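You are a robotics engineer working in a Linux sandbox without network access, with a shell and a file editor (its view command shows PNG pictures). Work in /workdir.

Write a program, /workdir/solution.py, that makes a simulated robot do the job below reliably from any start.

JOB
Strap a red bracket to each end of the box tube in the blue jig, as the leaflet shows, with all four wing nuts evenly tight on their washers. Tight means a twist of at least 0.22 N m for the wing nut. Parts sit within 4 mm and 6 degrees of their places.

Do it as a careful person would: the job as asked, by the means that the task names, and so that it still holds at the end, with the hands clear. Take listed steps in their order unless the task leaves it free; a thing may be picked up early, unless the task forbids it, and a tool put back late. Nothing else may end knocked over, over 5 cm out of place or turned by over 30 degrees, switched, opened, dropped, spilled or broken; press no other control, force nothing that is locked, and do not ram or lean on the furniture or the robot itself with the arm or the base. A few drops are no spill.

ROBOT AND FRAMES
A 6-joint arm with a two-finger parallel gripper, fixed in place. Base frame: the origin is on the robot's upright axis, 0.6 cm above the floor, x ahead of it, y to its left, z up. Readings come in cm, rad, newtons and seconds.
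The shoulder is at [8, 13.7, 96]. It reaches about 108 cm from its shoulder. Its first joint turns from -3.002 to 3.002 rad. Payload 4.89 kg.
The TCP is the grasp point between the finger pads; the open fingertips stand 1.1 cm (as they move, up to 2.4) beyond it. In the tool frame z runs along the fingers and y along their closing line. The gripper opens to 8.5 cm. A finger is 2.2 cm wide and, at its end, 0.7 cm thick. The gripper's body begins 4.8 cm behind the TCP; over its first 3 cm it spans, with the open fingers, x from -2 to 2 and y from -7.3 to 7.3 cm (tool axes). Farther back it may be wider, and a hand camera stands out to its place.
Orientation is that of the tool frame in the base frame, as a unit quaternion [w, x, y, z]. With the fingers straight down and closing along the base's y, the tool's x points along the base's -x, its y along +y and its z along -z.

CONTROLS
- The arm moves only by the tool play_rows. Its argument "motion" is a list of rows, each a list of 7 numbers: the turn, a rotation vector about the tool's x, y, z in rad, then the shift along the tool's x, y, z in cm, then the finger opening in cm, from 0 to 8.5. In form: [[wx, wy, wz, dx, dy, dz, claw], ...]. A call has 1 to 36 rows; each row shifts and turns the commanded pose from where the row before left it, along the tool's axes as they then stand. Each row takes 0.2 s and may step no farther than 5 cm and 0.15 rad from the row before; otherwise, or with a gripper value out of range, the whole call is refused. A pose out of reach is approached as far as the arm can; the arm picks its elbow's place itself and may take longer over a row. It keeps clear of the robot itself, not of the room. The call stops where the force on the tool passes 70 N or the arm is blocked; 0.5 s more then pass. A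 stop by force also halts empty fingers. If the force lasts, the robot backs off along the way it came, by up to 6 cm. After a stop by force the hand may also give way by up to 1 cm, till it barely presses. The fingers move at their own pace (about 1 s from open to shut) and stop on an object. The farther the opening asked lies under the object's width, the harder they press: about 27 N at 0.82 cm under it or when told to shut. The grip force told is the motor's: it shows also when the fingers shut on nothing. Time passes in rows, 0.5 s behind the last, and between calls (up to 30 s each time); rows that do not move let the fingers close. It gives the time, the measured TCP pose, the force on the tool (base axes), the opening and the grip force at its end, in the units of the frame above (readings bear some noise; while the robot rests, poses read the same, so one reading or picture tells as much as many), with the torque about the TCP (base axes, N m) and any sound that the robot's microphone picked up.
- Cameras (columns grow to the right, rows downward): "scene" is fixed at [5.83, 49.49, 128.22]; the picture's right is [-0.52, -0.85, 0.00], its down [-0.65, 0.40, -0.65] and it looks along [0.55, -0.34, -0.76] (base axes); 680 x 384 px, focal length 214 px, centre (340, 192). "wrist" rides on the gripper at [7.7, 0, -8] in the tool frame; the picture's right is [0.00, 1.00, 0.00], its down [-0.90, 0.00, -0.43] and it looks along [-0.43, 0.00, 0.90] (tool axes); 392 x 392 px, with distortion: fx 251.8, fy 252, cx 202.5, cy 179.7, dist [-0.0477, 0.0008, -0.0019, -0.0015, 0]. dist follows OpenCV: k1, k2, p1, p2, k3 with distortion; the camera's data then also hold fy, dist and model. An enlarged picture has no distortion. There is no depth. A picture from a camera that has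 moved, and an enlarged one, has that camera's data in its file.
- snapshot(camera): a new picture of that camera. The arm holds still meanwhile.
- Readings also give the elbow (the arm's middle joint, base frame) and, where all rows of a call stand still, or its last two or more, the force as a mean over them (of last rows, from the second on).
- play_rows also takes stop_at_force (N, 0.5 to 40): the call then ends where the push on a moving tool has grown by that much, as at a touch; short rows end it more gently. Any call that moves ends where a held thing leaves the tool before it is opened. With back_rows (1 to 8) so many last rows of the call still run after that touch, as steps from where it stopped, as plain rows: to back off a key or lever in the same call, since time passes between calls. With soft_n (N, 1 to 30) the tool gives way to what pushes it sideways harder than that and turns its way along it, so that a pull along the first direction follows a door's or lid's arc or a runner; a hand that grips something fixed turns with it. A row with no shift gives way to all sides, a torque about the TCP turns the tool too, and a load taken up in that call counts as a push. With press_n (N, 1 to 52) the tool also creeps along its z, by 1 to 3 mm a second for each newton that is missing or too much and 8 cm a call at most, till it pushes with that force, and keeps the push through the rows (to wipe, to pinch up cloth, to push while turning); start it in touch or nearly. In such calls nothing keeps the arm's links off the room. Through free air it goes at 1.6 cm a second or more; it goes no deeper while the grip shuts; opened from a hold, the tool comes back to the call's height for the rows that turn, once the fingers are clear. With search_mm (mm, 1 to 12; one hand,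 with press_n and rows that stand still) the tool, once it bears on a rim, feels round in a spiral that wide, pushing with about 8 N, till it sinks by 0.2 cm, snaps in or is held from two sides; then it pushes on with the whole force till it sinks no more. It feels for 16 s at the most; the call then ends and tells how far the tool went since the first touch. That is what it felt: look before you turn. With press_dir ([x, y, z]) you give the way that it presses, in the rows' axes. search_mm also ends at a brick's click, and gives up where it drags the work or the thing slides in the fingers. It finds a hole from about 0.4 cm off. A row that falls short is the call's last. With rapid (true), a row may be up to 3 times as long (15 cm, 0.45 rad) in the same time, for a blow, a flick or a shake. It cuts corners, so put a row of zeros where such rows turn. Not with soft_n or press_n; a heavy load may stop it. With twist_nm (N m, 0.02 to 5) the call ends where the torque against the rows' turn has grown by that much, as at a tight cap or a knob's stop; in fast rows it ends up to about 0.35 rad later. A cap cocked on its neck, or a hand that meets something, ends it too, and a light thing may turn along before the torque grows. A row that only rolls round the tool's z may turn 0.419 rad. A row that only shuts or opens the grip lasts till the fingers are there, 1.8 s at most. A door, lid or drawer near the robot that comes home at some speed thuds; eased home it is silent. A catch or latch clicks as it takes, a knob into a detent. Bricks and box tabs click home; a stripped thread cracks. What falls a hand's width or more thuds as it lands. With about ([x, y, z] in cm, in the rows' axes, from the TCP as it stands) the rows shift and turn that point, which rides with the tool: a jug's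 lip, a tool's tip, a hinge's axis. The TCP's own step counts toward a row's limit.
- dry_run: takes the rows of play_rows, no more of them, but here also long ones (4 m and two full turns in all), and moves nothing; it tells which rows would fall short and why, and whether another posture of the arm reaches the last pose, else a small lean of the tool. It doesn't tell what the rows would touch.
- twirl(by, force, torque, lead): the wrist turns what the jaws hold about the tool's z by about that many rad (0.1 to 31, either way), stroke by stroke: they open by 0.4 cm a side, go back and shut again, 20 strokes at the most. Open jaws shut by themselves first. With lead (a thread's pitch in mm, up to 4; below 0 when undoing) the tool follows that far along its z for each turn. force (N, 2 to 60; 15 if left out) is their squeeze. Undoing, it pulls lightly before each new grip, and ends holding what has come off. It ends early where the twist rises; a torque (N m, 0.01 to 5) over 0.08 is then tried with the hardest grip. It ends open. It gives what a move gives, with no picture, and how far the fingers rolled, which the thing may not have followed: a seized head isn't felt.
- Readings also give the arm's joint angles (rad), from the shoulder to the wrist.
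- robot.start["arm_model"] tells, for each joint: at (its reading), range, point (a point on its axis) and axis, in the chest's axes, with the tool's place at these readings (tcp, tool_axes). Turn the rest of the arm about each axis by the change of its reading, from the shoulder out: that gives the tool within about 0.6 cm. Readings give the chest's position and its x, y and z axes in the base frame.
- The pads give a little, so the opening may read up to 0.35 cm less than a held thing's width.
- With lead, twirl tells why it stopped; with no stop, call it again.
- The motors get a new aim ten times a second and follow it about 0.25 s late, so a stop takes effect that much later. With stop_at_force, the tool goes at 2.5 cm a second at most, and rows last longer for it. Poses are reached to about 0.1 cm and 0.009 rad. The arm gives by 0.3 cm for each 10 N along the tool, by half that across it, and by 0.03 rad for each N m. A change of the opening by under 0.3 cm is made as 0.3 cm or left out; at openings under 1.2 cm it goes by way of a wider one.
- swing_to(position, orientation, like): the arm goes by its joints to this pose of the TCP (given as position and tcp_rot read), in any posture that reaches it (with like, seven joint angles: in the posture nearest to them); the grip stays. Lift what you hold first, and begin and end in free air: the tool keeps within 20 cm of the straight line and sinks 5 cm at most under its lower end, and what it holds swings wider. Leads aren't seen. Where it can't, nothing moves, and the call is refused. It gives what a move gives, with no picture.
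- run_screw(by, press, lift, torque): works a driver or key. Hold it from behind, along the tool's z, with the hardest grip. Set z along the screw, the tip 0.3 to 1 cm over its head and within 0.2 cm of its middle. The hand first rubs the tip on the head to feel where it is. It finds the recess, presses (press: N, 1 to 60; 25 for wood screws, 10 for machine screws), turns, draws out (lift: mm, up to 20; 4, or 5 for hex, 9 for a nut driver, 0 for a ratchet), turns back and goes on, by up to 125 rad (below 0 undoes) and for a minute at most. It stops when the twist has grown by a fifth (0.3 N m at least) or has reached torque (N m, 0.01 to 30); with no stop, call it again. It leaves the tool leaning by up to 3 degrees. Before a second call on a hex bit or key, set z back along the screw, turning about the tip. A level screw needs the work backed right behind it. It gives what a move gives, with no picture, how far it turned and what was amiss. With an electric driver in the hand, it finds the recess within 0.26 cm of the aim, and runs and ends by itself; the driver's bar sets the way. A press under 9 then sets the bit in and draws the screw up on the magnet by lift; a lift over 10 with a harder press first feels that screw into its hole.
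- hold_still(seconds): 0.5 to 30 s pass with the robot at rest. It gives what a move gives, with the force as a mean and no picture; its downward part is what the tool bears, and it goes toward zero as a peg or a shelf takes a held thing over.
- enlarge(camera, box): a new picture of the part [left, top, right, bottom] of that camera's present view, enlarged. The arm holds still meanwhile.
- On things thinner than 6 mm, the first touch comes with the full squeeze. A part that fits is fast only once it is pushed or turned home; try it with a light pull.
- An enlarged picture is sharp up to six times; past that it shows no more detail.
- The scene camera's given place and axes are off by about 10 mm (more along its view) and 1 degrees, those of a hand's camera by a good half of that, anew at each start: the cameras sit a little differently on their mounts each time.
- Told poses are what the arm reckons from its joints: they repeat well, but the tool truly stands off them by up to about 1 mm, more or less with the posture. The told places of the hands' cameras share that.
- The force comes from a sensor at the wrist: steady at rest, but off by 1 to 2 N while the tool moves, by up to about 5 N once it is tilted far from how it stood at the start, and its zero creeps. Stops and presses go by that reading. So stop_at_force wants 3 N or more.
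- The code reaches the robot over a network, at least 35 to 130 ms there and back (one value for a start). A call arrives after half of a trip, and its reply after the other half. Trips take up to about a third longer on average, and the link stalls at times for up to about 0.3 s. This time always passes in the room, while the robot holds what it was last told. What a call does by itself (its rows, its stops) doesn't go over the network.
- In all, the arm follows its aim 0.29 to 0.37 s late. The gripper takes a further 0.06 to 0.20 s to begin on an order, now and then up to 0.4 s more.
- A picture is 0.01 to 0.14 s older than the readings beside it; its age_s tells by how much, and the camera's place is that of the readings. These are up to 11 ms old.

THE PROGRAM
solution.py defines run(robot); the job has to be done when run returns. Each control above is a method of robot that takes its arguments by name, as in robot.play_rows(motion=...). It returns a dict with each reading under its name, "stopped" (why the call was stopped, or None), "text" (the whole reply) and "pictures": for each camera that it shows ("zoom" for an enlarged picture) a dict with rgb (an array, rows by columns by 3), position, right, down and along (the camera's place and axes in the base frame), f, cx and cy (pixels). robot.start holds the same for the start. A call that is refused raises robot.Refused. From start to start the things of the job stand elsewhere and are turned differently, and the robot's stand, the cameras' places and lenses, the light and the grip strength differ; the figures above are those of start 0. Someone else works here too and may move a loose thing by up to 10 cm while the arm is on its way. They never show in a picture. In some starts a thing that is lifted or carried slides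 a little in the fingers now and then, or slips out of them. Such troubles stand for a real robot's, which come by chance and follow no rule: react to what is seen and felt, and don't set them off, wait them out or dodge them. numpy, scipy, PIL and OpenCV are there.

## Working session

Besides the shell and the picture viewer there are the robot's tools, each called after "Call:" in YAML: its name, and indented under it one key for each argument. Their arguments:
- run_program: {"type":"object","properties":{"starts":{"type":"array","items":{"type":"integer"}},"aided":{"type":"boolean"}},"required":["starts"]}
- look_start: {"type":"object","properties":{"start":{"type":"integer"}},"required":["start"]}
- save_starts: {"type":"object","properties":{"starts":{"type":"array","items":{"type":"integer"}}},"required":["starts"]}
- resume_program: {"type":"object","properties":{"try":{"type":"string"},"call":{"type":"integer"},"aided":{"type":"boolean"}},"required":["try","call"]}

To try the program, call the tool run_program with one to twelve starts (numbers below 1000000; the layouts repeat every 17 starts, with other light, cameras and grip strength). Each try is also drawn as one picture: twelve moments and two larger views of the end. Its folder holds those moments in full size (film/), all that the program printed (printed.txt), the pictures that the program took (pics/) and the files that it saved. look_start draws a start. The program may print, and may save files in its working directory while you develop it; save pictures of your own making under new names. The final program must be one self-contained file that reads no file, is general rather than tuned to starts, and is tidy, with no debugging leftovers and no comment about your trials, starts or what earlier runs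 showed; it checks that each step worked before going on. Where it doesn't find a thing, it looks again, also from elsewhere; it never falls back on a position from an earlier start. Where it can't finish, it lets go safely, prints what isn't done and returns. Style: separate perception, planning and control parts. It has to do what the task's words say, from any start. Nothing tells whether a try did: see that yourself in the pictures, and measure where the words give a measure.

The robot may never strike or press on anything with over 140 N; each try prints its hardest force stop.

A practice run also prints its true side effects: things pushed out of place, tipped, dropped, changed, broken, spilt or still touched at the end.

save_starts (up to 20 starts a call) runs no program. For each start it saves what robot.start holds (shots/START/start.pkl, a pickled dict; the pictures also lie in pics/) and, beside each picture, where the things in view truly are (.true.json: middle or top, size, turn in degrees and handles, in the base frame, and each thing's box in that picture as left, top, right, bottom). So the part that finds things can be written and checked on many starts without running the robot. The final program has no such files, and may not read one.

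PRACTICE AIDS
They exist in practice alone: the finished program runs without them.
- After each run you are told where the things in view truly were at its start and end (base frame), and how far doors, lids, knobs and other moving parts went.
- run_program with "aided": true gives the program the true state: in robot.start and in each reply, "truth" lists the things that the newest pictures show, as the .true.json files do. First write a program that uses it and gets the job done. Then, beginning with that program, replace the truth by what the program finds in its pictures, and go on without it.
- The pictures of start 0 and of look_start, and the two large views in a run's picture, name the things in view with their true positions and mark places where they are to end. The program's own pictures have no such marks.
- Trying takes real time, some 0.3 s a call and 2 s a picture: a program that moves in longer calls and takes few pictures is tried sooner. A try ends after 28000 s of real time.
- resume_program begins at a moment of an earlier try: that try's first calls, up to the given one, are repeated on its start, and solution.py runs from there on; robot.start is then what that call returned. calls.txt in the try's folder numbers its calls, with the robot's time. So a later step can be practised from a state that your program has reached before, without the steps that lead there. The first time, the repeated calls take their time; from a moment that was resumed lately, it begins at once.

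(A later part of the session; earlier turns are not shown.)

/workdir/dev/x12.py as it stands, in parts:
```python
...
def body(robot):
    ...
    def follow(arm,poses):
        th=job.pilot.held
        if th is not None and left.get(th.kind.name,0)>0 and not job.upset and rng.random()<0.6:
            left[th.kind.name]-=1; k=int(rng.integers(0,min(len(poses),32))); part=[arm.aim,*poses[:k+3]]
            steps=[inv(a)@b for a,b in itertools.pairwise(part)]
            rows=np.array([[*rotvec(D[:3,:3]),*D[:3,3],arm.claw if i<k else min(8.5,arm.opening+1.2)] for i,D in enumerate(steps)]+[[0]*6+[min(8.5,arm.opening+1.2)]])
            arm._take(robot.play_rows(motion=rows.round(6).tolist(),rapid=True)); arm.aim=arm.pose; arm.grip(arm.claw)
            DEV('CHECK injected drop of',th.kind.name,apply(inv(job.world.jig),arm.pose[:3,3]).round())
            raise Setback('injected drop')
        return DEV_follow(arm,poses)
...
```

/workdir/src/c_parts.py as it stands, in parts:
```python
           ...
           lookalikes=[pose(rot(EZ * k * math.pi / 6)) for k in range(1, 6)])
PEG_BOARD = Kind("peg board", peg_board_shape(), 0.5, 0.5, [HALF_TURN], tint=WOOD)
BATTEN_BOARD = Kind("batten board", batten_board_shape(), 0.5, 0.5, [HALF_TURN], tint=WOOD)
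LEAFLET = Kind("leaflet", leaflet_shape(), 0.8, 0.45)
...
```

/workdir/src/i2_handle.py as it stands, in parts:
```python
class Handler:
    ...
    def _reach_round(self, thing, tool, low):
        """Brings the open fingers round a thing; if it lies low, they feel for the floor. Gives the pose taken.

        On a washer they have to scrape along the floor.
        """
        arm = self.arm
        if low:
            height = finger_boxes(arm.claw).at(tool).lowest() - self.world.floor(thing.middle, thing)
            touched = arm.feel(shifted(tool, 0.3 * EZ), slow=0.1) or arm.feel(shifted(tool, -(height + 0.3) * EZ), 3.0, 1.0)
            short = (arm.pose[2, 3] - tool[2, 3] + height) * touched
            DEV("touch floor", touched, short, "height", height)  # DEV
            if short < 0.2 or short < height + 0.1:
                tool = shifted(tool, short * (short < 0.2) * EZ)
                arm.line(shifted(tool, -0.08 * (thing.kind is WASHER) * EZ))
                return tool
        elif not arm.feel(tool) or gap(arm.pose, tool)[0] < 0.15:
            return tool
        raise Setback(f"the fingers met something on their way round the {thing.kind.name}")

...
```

```bash
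cd /workdir; for s in 15 16 3 4; do python dev/brief.py 040_start$s | sed 's/the fingers met something on their way round the/MET/; s/SETBACK injected drop//; s/CHECK injected drop of/DROP/; s/batten board/bb/g; s/peg board/pb/g; s/bracket/br/g; s/![0-9.]* / /g' | cut -c1-260; done
```

```text
0@-1 0s: br.86 br.78 tube.81 pb.87 bb.83 strap.43/94 strap.43/92 washer.81 washer.81 washer.81 washer.83 nut.64/90 nut.64/90 nut.71/81 nut.58/90
1@63 236s: [(6,65,3.76,3.3)] l.60 g3.72 nut.67/0
2@67 294s:
3@67 294s: Lstrap [(2,2,0.25,0.3),(42,50,0.78,1.8)] l.32 SETBACK the strap has been moved
4@68 305s: Lstrap strap.43/92 [(2,2,0.25,0.3),(42,50,0.78,1.8)] g0.25
5@71 349s: Lstrap strap.44/92 [(42,50,0.78,1.8)] l.55 g0.78 h.56 h.63 H0.01 strap.67/0
6@80 414s: Rstrap [(4,2,0.25,0.4),(42,50,0.78,1.8)] l.46 g0.25 heard: thud DROP strap [-1.  5. 15.]  strap.08!7.52/102 strap.40!0.30/94
7@90 511s: strap.61/0 Rstrap [(5,2,0.25,0.4),(42,50,0.78,1.8)] l.36 g0.25 heard: thud DROP strap [-39.  -9.  11.]  strap.40/94 strap.40/93
8@100 573s: Rstrap [(63,30,0.78,2.4)] l.29 SETBACK the strap has been moved
9@101 579s: Rstrap strap.44/92 [(62,30,0.78,3.0)] g0.78 h.56 h.53 H0.05 strap.67/0
10@109 644s: tube tube.82 [(0,0,4.0,0.2)] l.78 g4.00 h.87 DROP tube [-7.  1. 18.]  tube.76 tube.78 bb.82 br.82
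11@126 724s: strap.66/0 strap.11!7.94/7 Lstrap strap.15!10.53/133 strap.53/104 nut.67/0 rough hop tube 3.922 [ 0.  0. -1.] l.82 g4.25 DROP tube [-19.   1.  16.]  tube.22 tube.80 bb.80 strap.50/92 strap.46/92
12@163 940s: Lstrap rough hop tube 3.950 [ 0.  0. -1.] l.79 g4.15
13@164 973s: Lstrap strap.51/92 [(62,30,0.78,2.5)] l.44 g0.78 h.56 h.57 H0.07 strap.62/0
14@173 1034s: tube tube.87 [(0,0,4.0,0.2)] l.74 g4.00 h.86 h.83 H0.00 tube.71
15@182 1089s: Lbr strap.62/0 br.83 [(0,0,3.8,0.8)] l.92 g3.81 h.88 DROP br [-10.  -0.  12.]  br.70 br.69 bb.58!2.12
16@199 1194s: tube.77 Lbr strap.61/0 [(40,50,0.3,3.2),(40,50,3.8,2.4)] l.70 g0.28
17@206 1245s: Lbr br.61 [(40,50,3.8,2.4)] l.45 SETBACK the br has been moved
18@210 1263s: Lbr br.67 [(40,50,3.8,3.9)] g3.81 h.72 DROP br [-10.  -1.  21.]  br.78 br.82 bb.74!2.12
19@223 1336s: tube.76 Lbr strap.65/0 rough hop br 2.221 [ 0.243 -0.047 -0.969] l.77 SETBACK MET br
20@230 1370s: tube.77 Lbr br.82 rough hop br 2.223 [ 0.243 -0.047 -0.969] SETBACK MET br
21@236 1403s: tube.59 strap.66/0 tube tube.79 br.79
22@248 1442s: Lbr rough hop br 5.284 [ 0.  0. -1.] SETBACK MET br
23@248 1457s: tube.80 Lbr strap.65/0 br.82 rough hop br 5.651 [ 0.207  0.33  -0.921] SETBACK MET br
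24@257 1499s: tube.66 Lbr strap.64/0 br.80 rough hop br 5.651 [ 0.207  0.33  -0.921] SETBACK MET br
25@266 1546s: tube.45 strap.64/0 tube tube.79 br.81
26@278 1584s: Lbr rough hop br 5.266 [ 0.  0. -1.] SETBACK MET br
27@278 1600s: tube.77 Lbr strap.64/0 br.79 rough hop br 4.128 [ 0.206 -0.138 -0.969] SETBACK MET br
28@287 1645s: tube.78 Lbr strap.64/0 br.80 rough hop br 4.128 [ 0.206 -0.138 -0.969] SETBACK MET br
29@296 1689s: tube.58 Lbr strap.64/0 br.80 rough hop br 6.567 [ 0.319  0.223 -0.921] SETBACK MET br
30@305 1737s: tube.76 Lbr br.81 bb.73 rough hop br 1.247 [ 0.  0. -1.] SETBACK MET br
31@314 1782s: tube.80 Lbr strap.65/0 br.82 rough hop br 6.724 [ 0.319  0.223 -0.921] SETBACK MET br
32@323 1824s: tube.77 Lbr br.80 bb.73 rough hop br 2.432 [ 0.04   0.244 -0.969] SETBACK MET br
33@332 1868s: tube.77 Lbr strap.65/0 br.81 rough hop br 2.428 [ 0.04   0.244 -0.969] SETBACK MET br
34@341 1914s: tube.53 strap.64/0 tube tube.79 br.83
35@353 1950s: Lbr rough hop br 1.268 [ 0.  0. -1.] SETBACK MET br
36@353 1967s: tube.79 Lbr strap.62/0 br.81 rough hop br 1.205 [ 0.206 -0.138 -0.969] SETBACK MET br
37@362 2014s: tube.76 Lbr br.80 rough hop br 1.237 [ 0.206 -0.138 -0.969] SETBACK MET br
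38@368 2052s: tube.75 Lbr strap.65/0 br.82 rough hop br 0.626 [ 0.319  0.223 -0.921] SETBACK MET br
39@377 2099s: tube.76 Lbr strap.61/0 br.79 rough hop br 0.619 [ 0.319  0.223 -0.921] SETBACK MET br
40@386 2145s: tube.78 Lbr strap.65/0 br.81 rough hop br 0.152 [ 0.  0. -1.] SETBACK MET br
41@395 2191s: tube.78 Lbr strap.66/0 br.79 rough hop br 0.694 [ 0.319  0.223 -0.921] SETBACK MET br
42@404 2242s: tube.75 Lbr
43@407 2253s: Traceback (most recent call last): real 1691.936 cpu 524.748

0@-1 0s: br.82 br.85 tube.89 pb.86 bb.82 strap.51/92 strap.50/92 washer.88 washer.88 washer.88 washer.86 nut.66/90 nut.68/90 nut.66/90 nut.70/90
1@63 218s: [(1,1,2.0,2.2),(6,65,3.76,3.3)] l.74 g1.94 nut.69/90
2@67 264s:
3@67 264s: Lstrap [(2,2,0.25,0.3),(42,50,0.78,1.8)] l.54 g0.25 DROP strap [-14.  -5.  10.]  strap.17!6.43/101 strap.53/93 bb.87!2.11
4@80 372s: Lstrap br.84 rough hop br 3.982 [ 0.  0. -1.] l.87 g3.92
5@84 416s: Lstrap [(5,2,0.25,0.3),(42,50,0.78,1.8)] l.51 g0.25 DROP strap [-14.   3.  11.]  strap.57/98 bb.66!2.11
6@91 465s: Lstrap [(14,10,0.25,1.2),(42,50,0.78,1.8)] l.51 g0.25
7@92 500s: Lstrap strap.50/92 [(42,50,0.78,1.8)] l.41 g0.76 h.74 h.70 H-0.02 strap.71/0
8@101 564s: Rstrap [(2,2,0.78,0.9),(42,50,0.78,1.8)] l.55 g0.76
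9@102 602s: Rstrap strap.52/92 [(42,50,0.78,1.8)] l.41 g0.76 h.49 h.49 H0.03 strap.68/0
10@111 664s: tube [(10,10,4.0,0.2)] l.84 g4.00 h.88 h.84 H-0.02 tube.77
11@117 708s: Lbr strap.67/0 br.81 [(0,0,3.8,0.9)] l.90 g3.82 h.89 h.87 H0.06 h.86 br.76
12@130 764s: Rbr strap.67/0 br.87 br.88 bb.68 rough hop br 2.310 [ 0.  0. -1.] l.82 SETBACK MET br
13@143 819s: Rbr br.85 rough hop br 2.307 [ 0.  0. -1.] SETBACK MET br
14@146 842s: Rbr br.84 rough hop br 4.509 [ 0.  0. -1.] SETBACK MET br
15@149 864s: Rbr br.84 rough hop br 6.664 [ 0.  0. -1.] g5.33 DROP br [-38. -10.  12.]  br.83 br.86 bb.72!2.11
16@161 930s: Rbr rough hop br 5.716 [-0.389  0.018 -0.921] l.81 g5.29
17@162 965s: Rbr br.82 br.83 bb.61 rough hop br 5.654 [-0.272  0.279 -0.921] l.81 stopped in row 2: the held thing left the tool; the commanded pose is now the g5.18 DROP br [-39. -10.  12.]  br.81 bb.72!2.11
18@178 1043s: Rbr rough hop br 5.378 [-0.271  0.279 -0.921] l.81 g5.11 stopped in row 5: the held thing left the tool; the commanded pose is now the stopped in row 4: the held thing left the tool; the commanded pose is now the SETBACK the br is caught on somet
19@185 1090s: Rbr rough hop br 5.375 [-0.272  0.279 -0.921] g4.10 DROP br [-39. -11.  12.]  br.80 br.83 bb.69!2.11
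20@194 1152s: Rbr rough hop br 2.190 [-0.226  0.101 -0.969] l.71 SETBACK MET br
21@195 1164s: Rbr br.82 rough hop br 2.191 [-0.226  0.101 -0.969] SETBACK MET br
22@198 1187s: Rbr br.80 rough hop br 5.484 [ 0.  0. -1.] g5.36 heard: thud DROP br [-40. -10.  11.]  br.72 br.74
23@207 1243s: Rbr [(40,50,0.3,1.8),(50,40,3.8,2.5)] l.87 g0.29
24@208 1274s: Rbr br.70 bb.64 [(50,40,3.8,2.5)] l.80 g3.82 h.74 h.73 H-0.03 h.72 br.78
25@221 1338s:
26@221 1338s: br.80 br.79
27@227 1357s: real 1072.975 cpu 276.187

0@-1 0s: br.80 br.85 tube.78 pb.83 bb.86 strap.52/92 strap.62/92 washer.88 washer.88 washer.89 washer.86 nut.71/90 nut.68/123 nut.68/90 nut.65/90
1@63 226s: [(3,3,3.8,1.6),(63,46,3.8,2.6)] l.76 g3.76 nut.68/123
2@67 271s: [(6,65,3.76,3.3)] l.69 g3.72 nut.68/0
3@71 315s: [(10,11,2.0,1.7),(6,65,3.76,3.3)] l.75 g1.93 nut.70/90
4@75 366s:
5@75 366s: Lstrap [(2,2,0.78,0.9),(42,50,0.78,1.8)] l.61 g0.76
6@76 408s: Lstrap strap.58/92 [(42,50,0.78,1.8)] l.59 g0.76 h.72 h.69 H-0.01 strap.67/0
7@85 473s: Rstrap strap.62/92 [(2,2,0.78,0.9),(42,50,0.78,1.8)] l.52 g0.76 DROP strap [-14.  -6.  12.]  strap.52/92 strap.60/92 bb.88!2.12
8@98 575s: strap.66/0 Rstrap [(6,10,0.25,0.6),(42,50,0.78,1.8)] l.46 g0.24
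9@102 621s: strap.70/0 Rstrap strap.54/92 [(42,50,0.78,1.8)] l.51 g0.76 h.55 heard: thud DROP strap [ 8.  3. 17.]  strap.33!0.67/94 strap.56/94
10@116 714s: Rstrap [(5,2,0.25,0.9),(42,50,0.78,1.8)] l.56 g0.24
11@117 751s: Rstrap strap.58/92 [(42,50,0.78,1.8)] l.45 g0.76 h.49 h.53 H0.04 strap.35!0.33/81 strap.56/110
12@129 851s: Rstrap [(20,2,0.78,1.1),(42,50,0.78,1.8)] l.63 g0.76
13@130 891s: Rstrap strap.60/92 [(42,50,0.78,1.8)] l.38 g0.76 h.45 h.45 H-0.01 strap.69/0
14@139 957s: tube [(0,0,4.0,0.2)] l.87 g4.00 h.85 DROP tube [-16.   2.  18.]  tube.36 tube.80 bb.81 br.80 br.79
15@159 1074s: strap.65/0 tube [(0,0,4.0,0.2)] l.77 g4.00 h.71 h.71 H0.02 tube.69
16@168 1126s: Lbr strap.69/0 br.79 [(0,0,3.8,1.0)] l.92 g3.80 h.88 h.85 H0.07 h.83 br.80
17@181 1187s: Rbr strap.64/0 br.81 [(0,0,3.8,1.1)] l.92 g3.80 h.85 h.86 H-0.06 h.84 br.82
18@194 1251s:
19@194 1251s: br.82 br.84
20@200 1271s: real 1078.555 cpu 334.630

0@-1 0s: br.79 br.77 tube.81 pb.83 bb.75 strap.46!0.43/92 strap.47/92 washer.81 washer.82 washer.81 washer.79 nut.65/123 nut.60/90 nut.59/90 nut.65/90
1@62 239s: [(40,36,3.8,1.4)] l.69 stopped in row 2: the held thing left the tool; the commanded pose is now the g2.12 stopped in row 3: the held thing left the tool; the commanded pose is now the SETBACK the wing nut slipped out of the fingers nut.19!3.16/27 n
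2@78 371s: rough hop wing nut 1.955 [ 0.  0. -1.] l.61 g1.75 nut.63/90
3@82 410s:
4@82 410s: Lstrap [(2,2,0.25,0.4),(42,50,0.78,1.8)] l.32 SETBACK the strap has been moved
5@83 422s: Lstrap strap.47/92 [(2,2,0.25,0.4),(42,50,0.78,1.8)] g0.25 DROP strap [-15. -14.   6.]  strap.45/92 bb.79!2.09
6@92 479s: Lstrap [(42,50,0.78,1.8)] l.45 g0.75 h.61 DROP strap [-8. -5. 13.]  strap.18!17.56/88 strap.46/92
7@103 574s: Lstrap [(52,40,0.78,2.0)] l.45 g0.75 h.45 h.48 H0.00 strap.64/0
8@109 628s: Rstrap [(2,2,0.25,1.0),(42,50,0.78,1.8)] l.29 SETBACK the strap has been moved
9@110 637s: Rstrap strap.46!0.42/92 [(2,2,0.25,1.0),(42,50,0.78,1.8)] g0.25
10@113 679s: Rstrap strap.43/92 bb.78 [(42,50,0.78,1.8)] l.37 g0.75 h.55 h.60 H-0.04 strap.62/0
11@125 758s: tube [(0,0,4.0,0.2)] l.73 g4.00 h.84 DROP tube [-18.  -2.  18.]  tube.75 tube.79 bb.75 br.79 br.73
12@142 823s: strap.61/0 tube [(0,0,4.0,0.2)] l.84 g4.00 h.85 h.77 H-0.00 tube.64
13@151 878s: Lbr strap.59/0 br.82 [(0,0,3.8,1.0)] l.91 g3.80 h.87 DROP br [-10.   0.  13.]  br.31 br.60 bb.59!2.09
14@171 1027s: tube.72 strap.60/0 strap.16!2.76/0 Lstrap strap.41!0.82/59 strap.43!0.80/59 tube.67 rough hop tube 4.142 [ 0.  0. -1.] l.74 SETBACK the tube has been moved
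15@190 1104s: strap.62/0 Lstrap strap.39!0.77/58 tube.64 rough hop tube 4.143 [ 0.  0. -1.] g4.15 heard: thud DROP tube [-43.  -7.  14.]  tube.19 tube.68 bb.60!2.09
16@211 1204s: strap.64/0 Lstrap strap.54/98 strap.49/97 bb.58 [(27,70,0.78,4.6)] l.60 g0.75 h.54 h.55 H0.27 strap.63/0
17@229 1288s: tube [(0,0,4.0,0.2)] l.87 g4.00 h.86 h.72 H0.07 tube.64!0.30
18@235 1333s: Lbr strap.59/0 br.63 [(52,40,0.3,4.9),(50,40,3.8,1.8)] l.53 g0.28 heard: thud DROP br [-21.  -7.  30.]  br.19 br.35 SETBACK a br is not where it was
19@258 1536s: tube.71 Lbr strap.59/0 br.84 bb.58 [(0,0,3.8,1.1)] l.88 g3.80 h.86 DROP br [-10.  -0.  13.]  br.32 br.73 bb.59!2.09
20@284 1690s: tube.70 Lbr strap.63/0 [(53,40,0.3,2.9),(30,60,3.8,2.7)] l.74 g0.28
21@291 1739s: Lbr br.67 [(30,60,3.8,2.7)] l.71 g3.80 h.63 DROP br [-9. -4. 15.]  br.29 br.62 bb.57!2.09
22@308 1876s: tube.69 Lbr strap.62/0 [(42,50,0.3,1.9),(30,60,3.8,2.1)] l.42 SETBACK the br has been moved
23@315 1898s: Lbr br.64 [(42,50,0.3,2.3),(50,40,3.8,1.8)] g0.28
24@318 1937s: Lbr br.67 [(50,40,3.8,1.8)] l.81 g3.80 h.68 h.67 H0.02 h.67 br.74
25@328 1992s: Rbr strap.61/0 br.43 br.43 br.36 br.81 br.77 rough hop br 5.416 [ 0.225  0.102 -0.969] l.72 g5.40
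26@381 2363s: Rbr br.82 rough hop br 4.297 [-0.135  0.208 -0.969] l.83 SETBACK MET br
27@385 2388s: Rbr br.82 rough hop br 5.040 [ 0.211  0.129 -0.969] SETBACK MET br
28@388 2416s: Rbr br.82 rough hop br 5.473 [-0.322  0.219 -0.921] g5.15
29@391 2463s: Rbr br.74 rough hop br 5.868 [ 0.  0. -1.] l.75 g4.95 stopped in row 5: the held thing left the tool; the commanded pose is now the
30@395 2505s: Rbr br.82 rough hop br 5.653 [ 0.088  0.379 -0.921] l.73 g5.55
31@399 2567s: Rbr br.76 rough hop br 4.121 [ 0.244  0.038 -0.969] l.71 SETBACK MET br
32@403 2590s: Rbr br.80 rough hop br 2.781 [-0.137  0.206 -0.969] l.79 SETBACK MET br
33@407 2614s: Rbr br.84 rough hop br 2.781 [-0.137  0.206 -0.969] SETBACK MET br
34@410 2638s: Rbr br.78 rough hop br 7.218 [ 0.  0. -1.] g4.72
35@413 2683s: Rbr br.83 rough hop br 5.725 [ 0.335  0.199 -0.921] l.80 g5.55 stopped in row 4: the held thing left the tool; the commanded pose is now the SETBACK the br is caught on something br.82 bb.63!2.09
36@423 2747s: Rbr rough hop br 6.738 [ 0.  0. -1.] g5.20
37@423 2776s: Rbr br.81 rough hop br 6.849 [ 0.  0. -1.] l.78 g4.55 stopped in row 6: the held thing left the tool; the commanded pose is now the SETBACK the br is caught on something br.83 bb.49!2.09
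38@433 2835s: Rbr rough hop br 5.838 [ 0.239 -0.063 -0.969] l.80 g5.65
39@434 2873s: Rbr br.77 rough hop br 5.442 [-0.323  0.217 -0.921] l.77 g5.12
40@438 2923s: Rbr br.77 rough hop br 5.563 [ 0.  0. -1.] l.75 g5.45
41@442 2966s: Rbr br.82 rough hop br 5.725 [ 0.333  0.202 -0.921] l.79 g5.55
42@446 3014s: Rbr br.83 rough hop br 5.041 [-0.243  0.045 -0.969] l.82 SETBACK MET br
43@450 3039s: Rbr br.83 rough hop br 5.041 [-0.243  0.044 -0.969] SETBACK MET br
44@453 3062s: Rbr br.82 rough hop br 5.672 [ 0.  0. -1.] SETBACK MET br
45@456 3090s: Rbr br.79 rough hop br 5.667 [ 0.  0. -1.] SETBACK MET br
46@459 3115s: Rbr br.80 rough hop br 5.389 [ 0.33   0.207 -0.921] g5.35
47@462 3164s: Rbr br.83 rough hop br 5.412 [ 0.332  0.203 -0.921] l.80 stopped in row 2: the held thing left the tool; the commanded pose is now the g3.25 stopped in row 5: the held thing left the tool; the commanded pose is now the SETBACK the br is caught on
48@472 3224s: Rbr rough hop br 5.391 [ 0.332  0.203 -0.921] g4.88
49@472 3261s: Rbr
50@472 3261s: Traceback (most recent call last): real 3138.425 cpu 1505.855
```

```bash
cd /workdir && wc -l src/*.py && cat mk.sh final.sh && ls dev runs | head -150
```

```text
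    96 src/a_geom.py
   157 src/b_shape.py
   352 src/c_parts.py
   186 src/d_fit.py
    99 src/e1_detect.py
    61 src/e2_jig.py
   152 src/e3_search.py
   108 src/f_kin.py
    87 src/g1_route.py
   222 src/g2_grasp.py
    62 src/g3_seats.py
   128 src/h_arm.py
   189 src/i1_scout.py
   224 src/i2_handle.py
   134 src/i3_wrench.py
   220 src/j_job.py
  2477 total
cat /workdir/src/*.py /workdir/dev/devhooks.py /workdir/dev/truthw.py "$@" > /workdir/solution.py; python -c "import ast;ast.parse(open('/workdir/solution.py').read())"
cat /workdir/src/*.py | grep -v '# DEV$' > /workdir/solution.py; python -c "import ast;ast.parse(open('/workdir/solution.py').read())"; grep -c DEV /workdir/solution.py
dev:
brief.py
devhooks.py
full.py
lib.py
log3.pkl
m_cal.py
m_jig.py
m_parts.py
mkstate.py
mont.py
p.py
resume.py
show.py
showlog.py
state.py
t_a.py
t_far.py
t_hand.py
t_leaf.py
t_nuts.py
t_plan.py
t_reach.py
t_scan.py
t_scene.py
t_stuck.py
t_wash.py
t_weak.py
tight.py
tile.py
truthw.py
x1.py
x10.py
x11.py
x12.py
x2.py
x3.py
x4.py
x5.py
x6.py
x7.py
x8.py
x9.py
xbase.py

runs:
002_start1
003_start3
004_start3
005_start3
006_start13
008_start3
009_start0
009_start1
009_start2
010_start10
010_start11
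010_start12
010_start13
010_start14
010_start3
010_start4
010_start5
010_start6
010_start7
010_start8
010_start9
011_start15
011_start16
012_start1
012_start8
013_start7
014_start7
015_start7
016_start7
017_start7
018_start7
019_start7
020_start7
021_start7
022_start5
022_start7
022_start8
023_start7
024_start7
025_start7
026_start7
027_start7
028_start0
028_start1
028_start7
028_start8
029_start7
030_start7
031_start7
032_start53
032_start55
033_start53
033_start58
034_start53
034_start7
035_start53
035_start57
036_start51
036_start54
036_start56
036_start61
037_start53
037_start54
038_start52
038_start59
038_start60
038_start72
039_start62
039_start63
039_start64
039_start65
040_start15
040_start16
040_start3
040_start4
```

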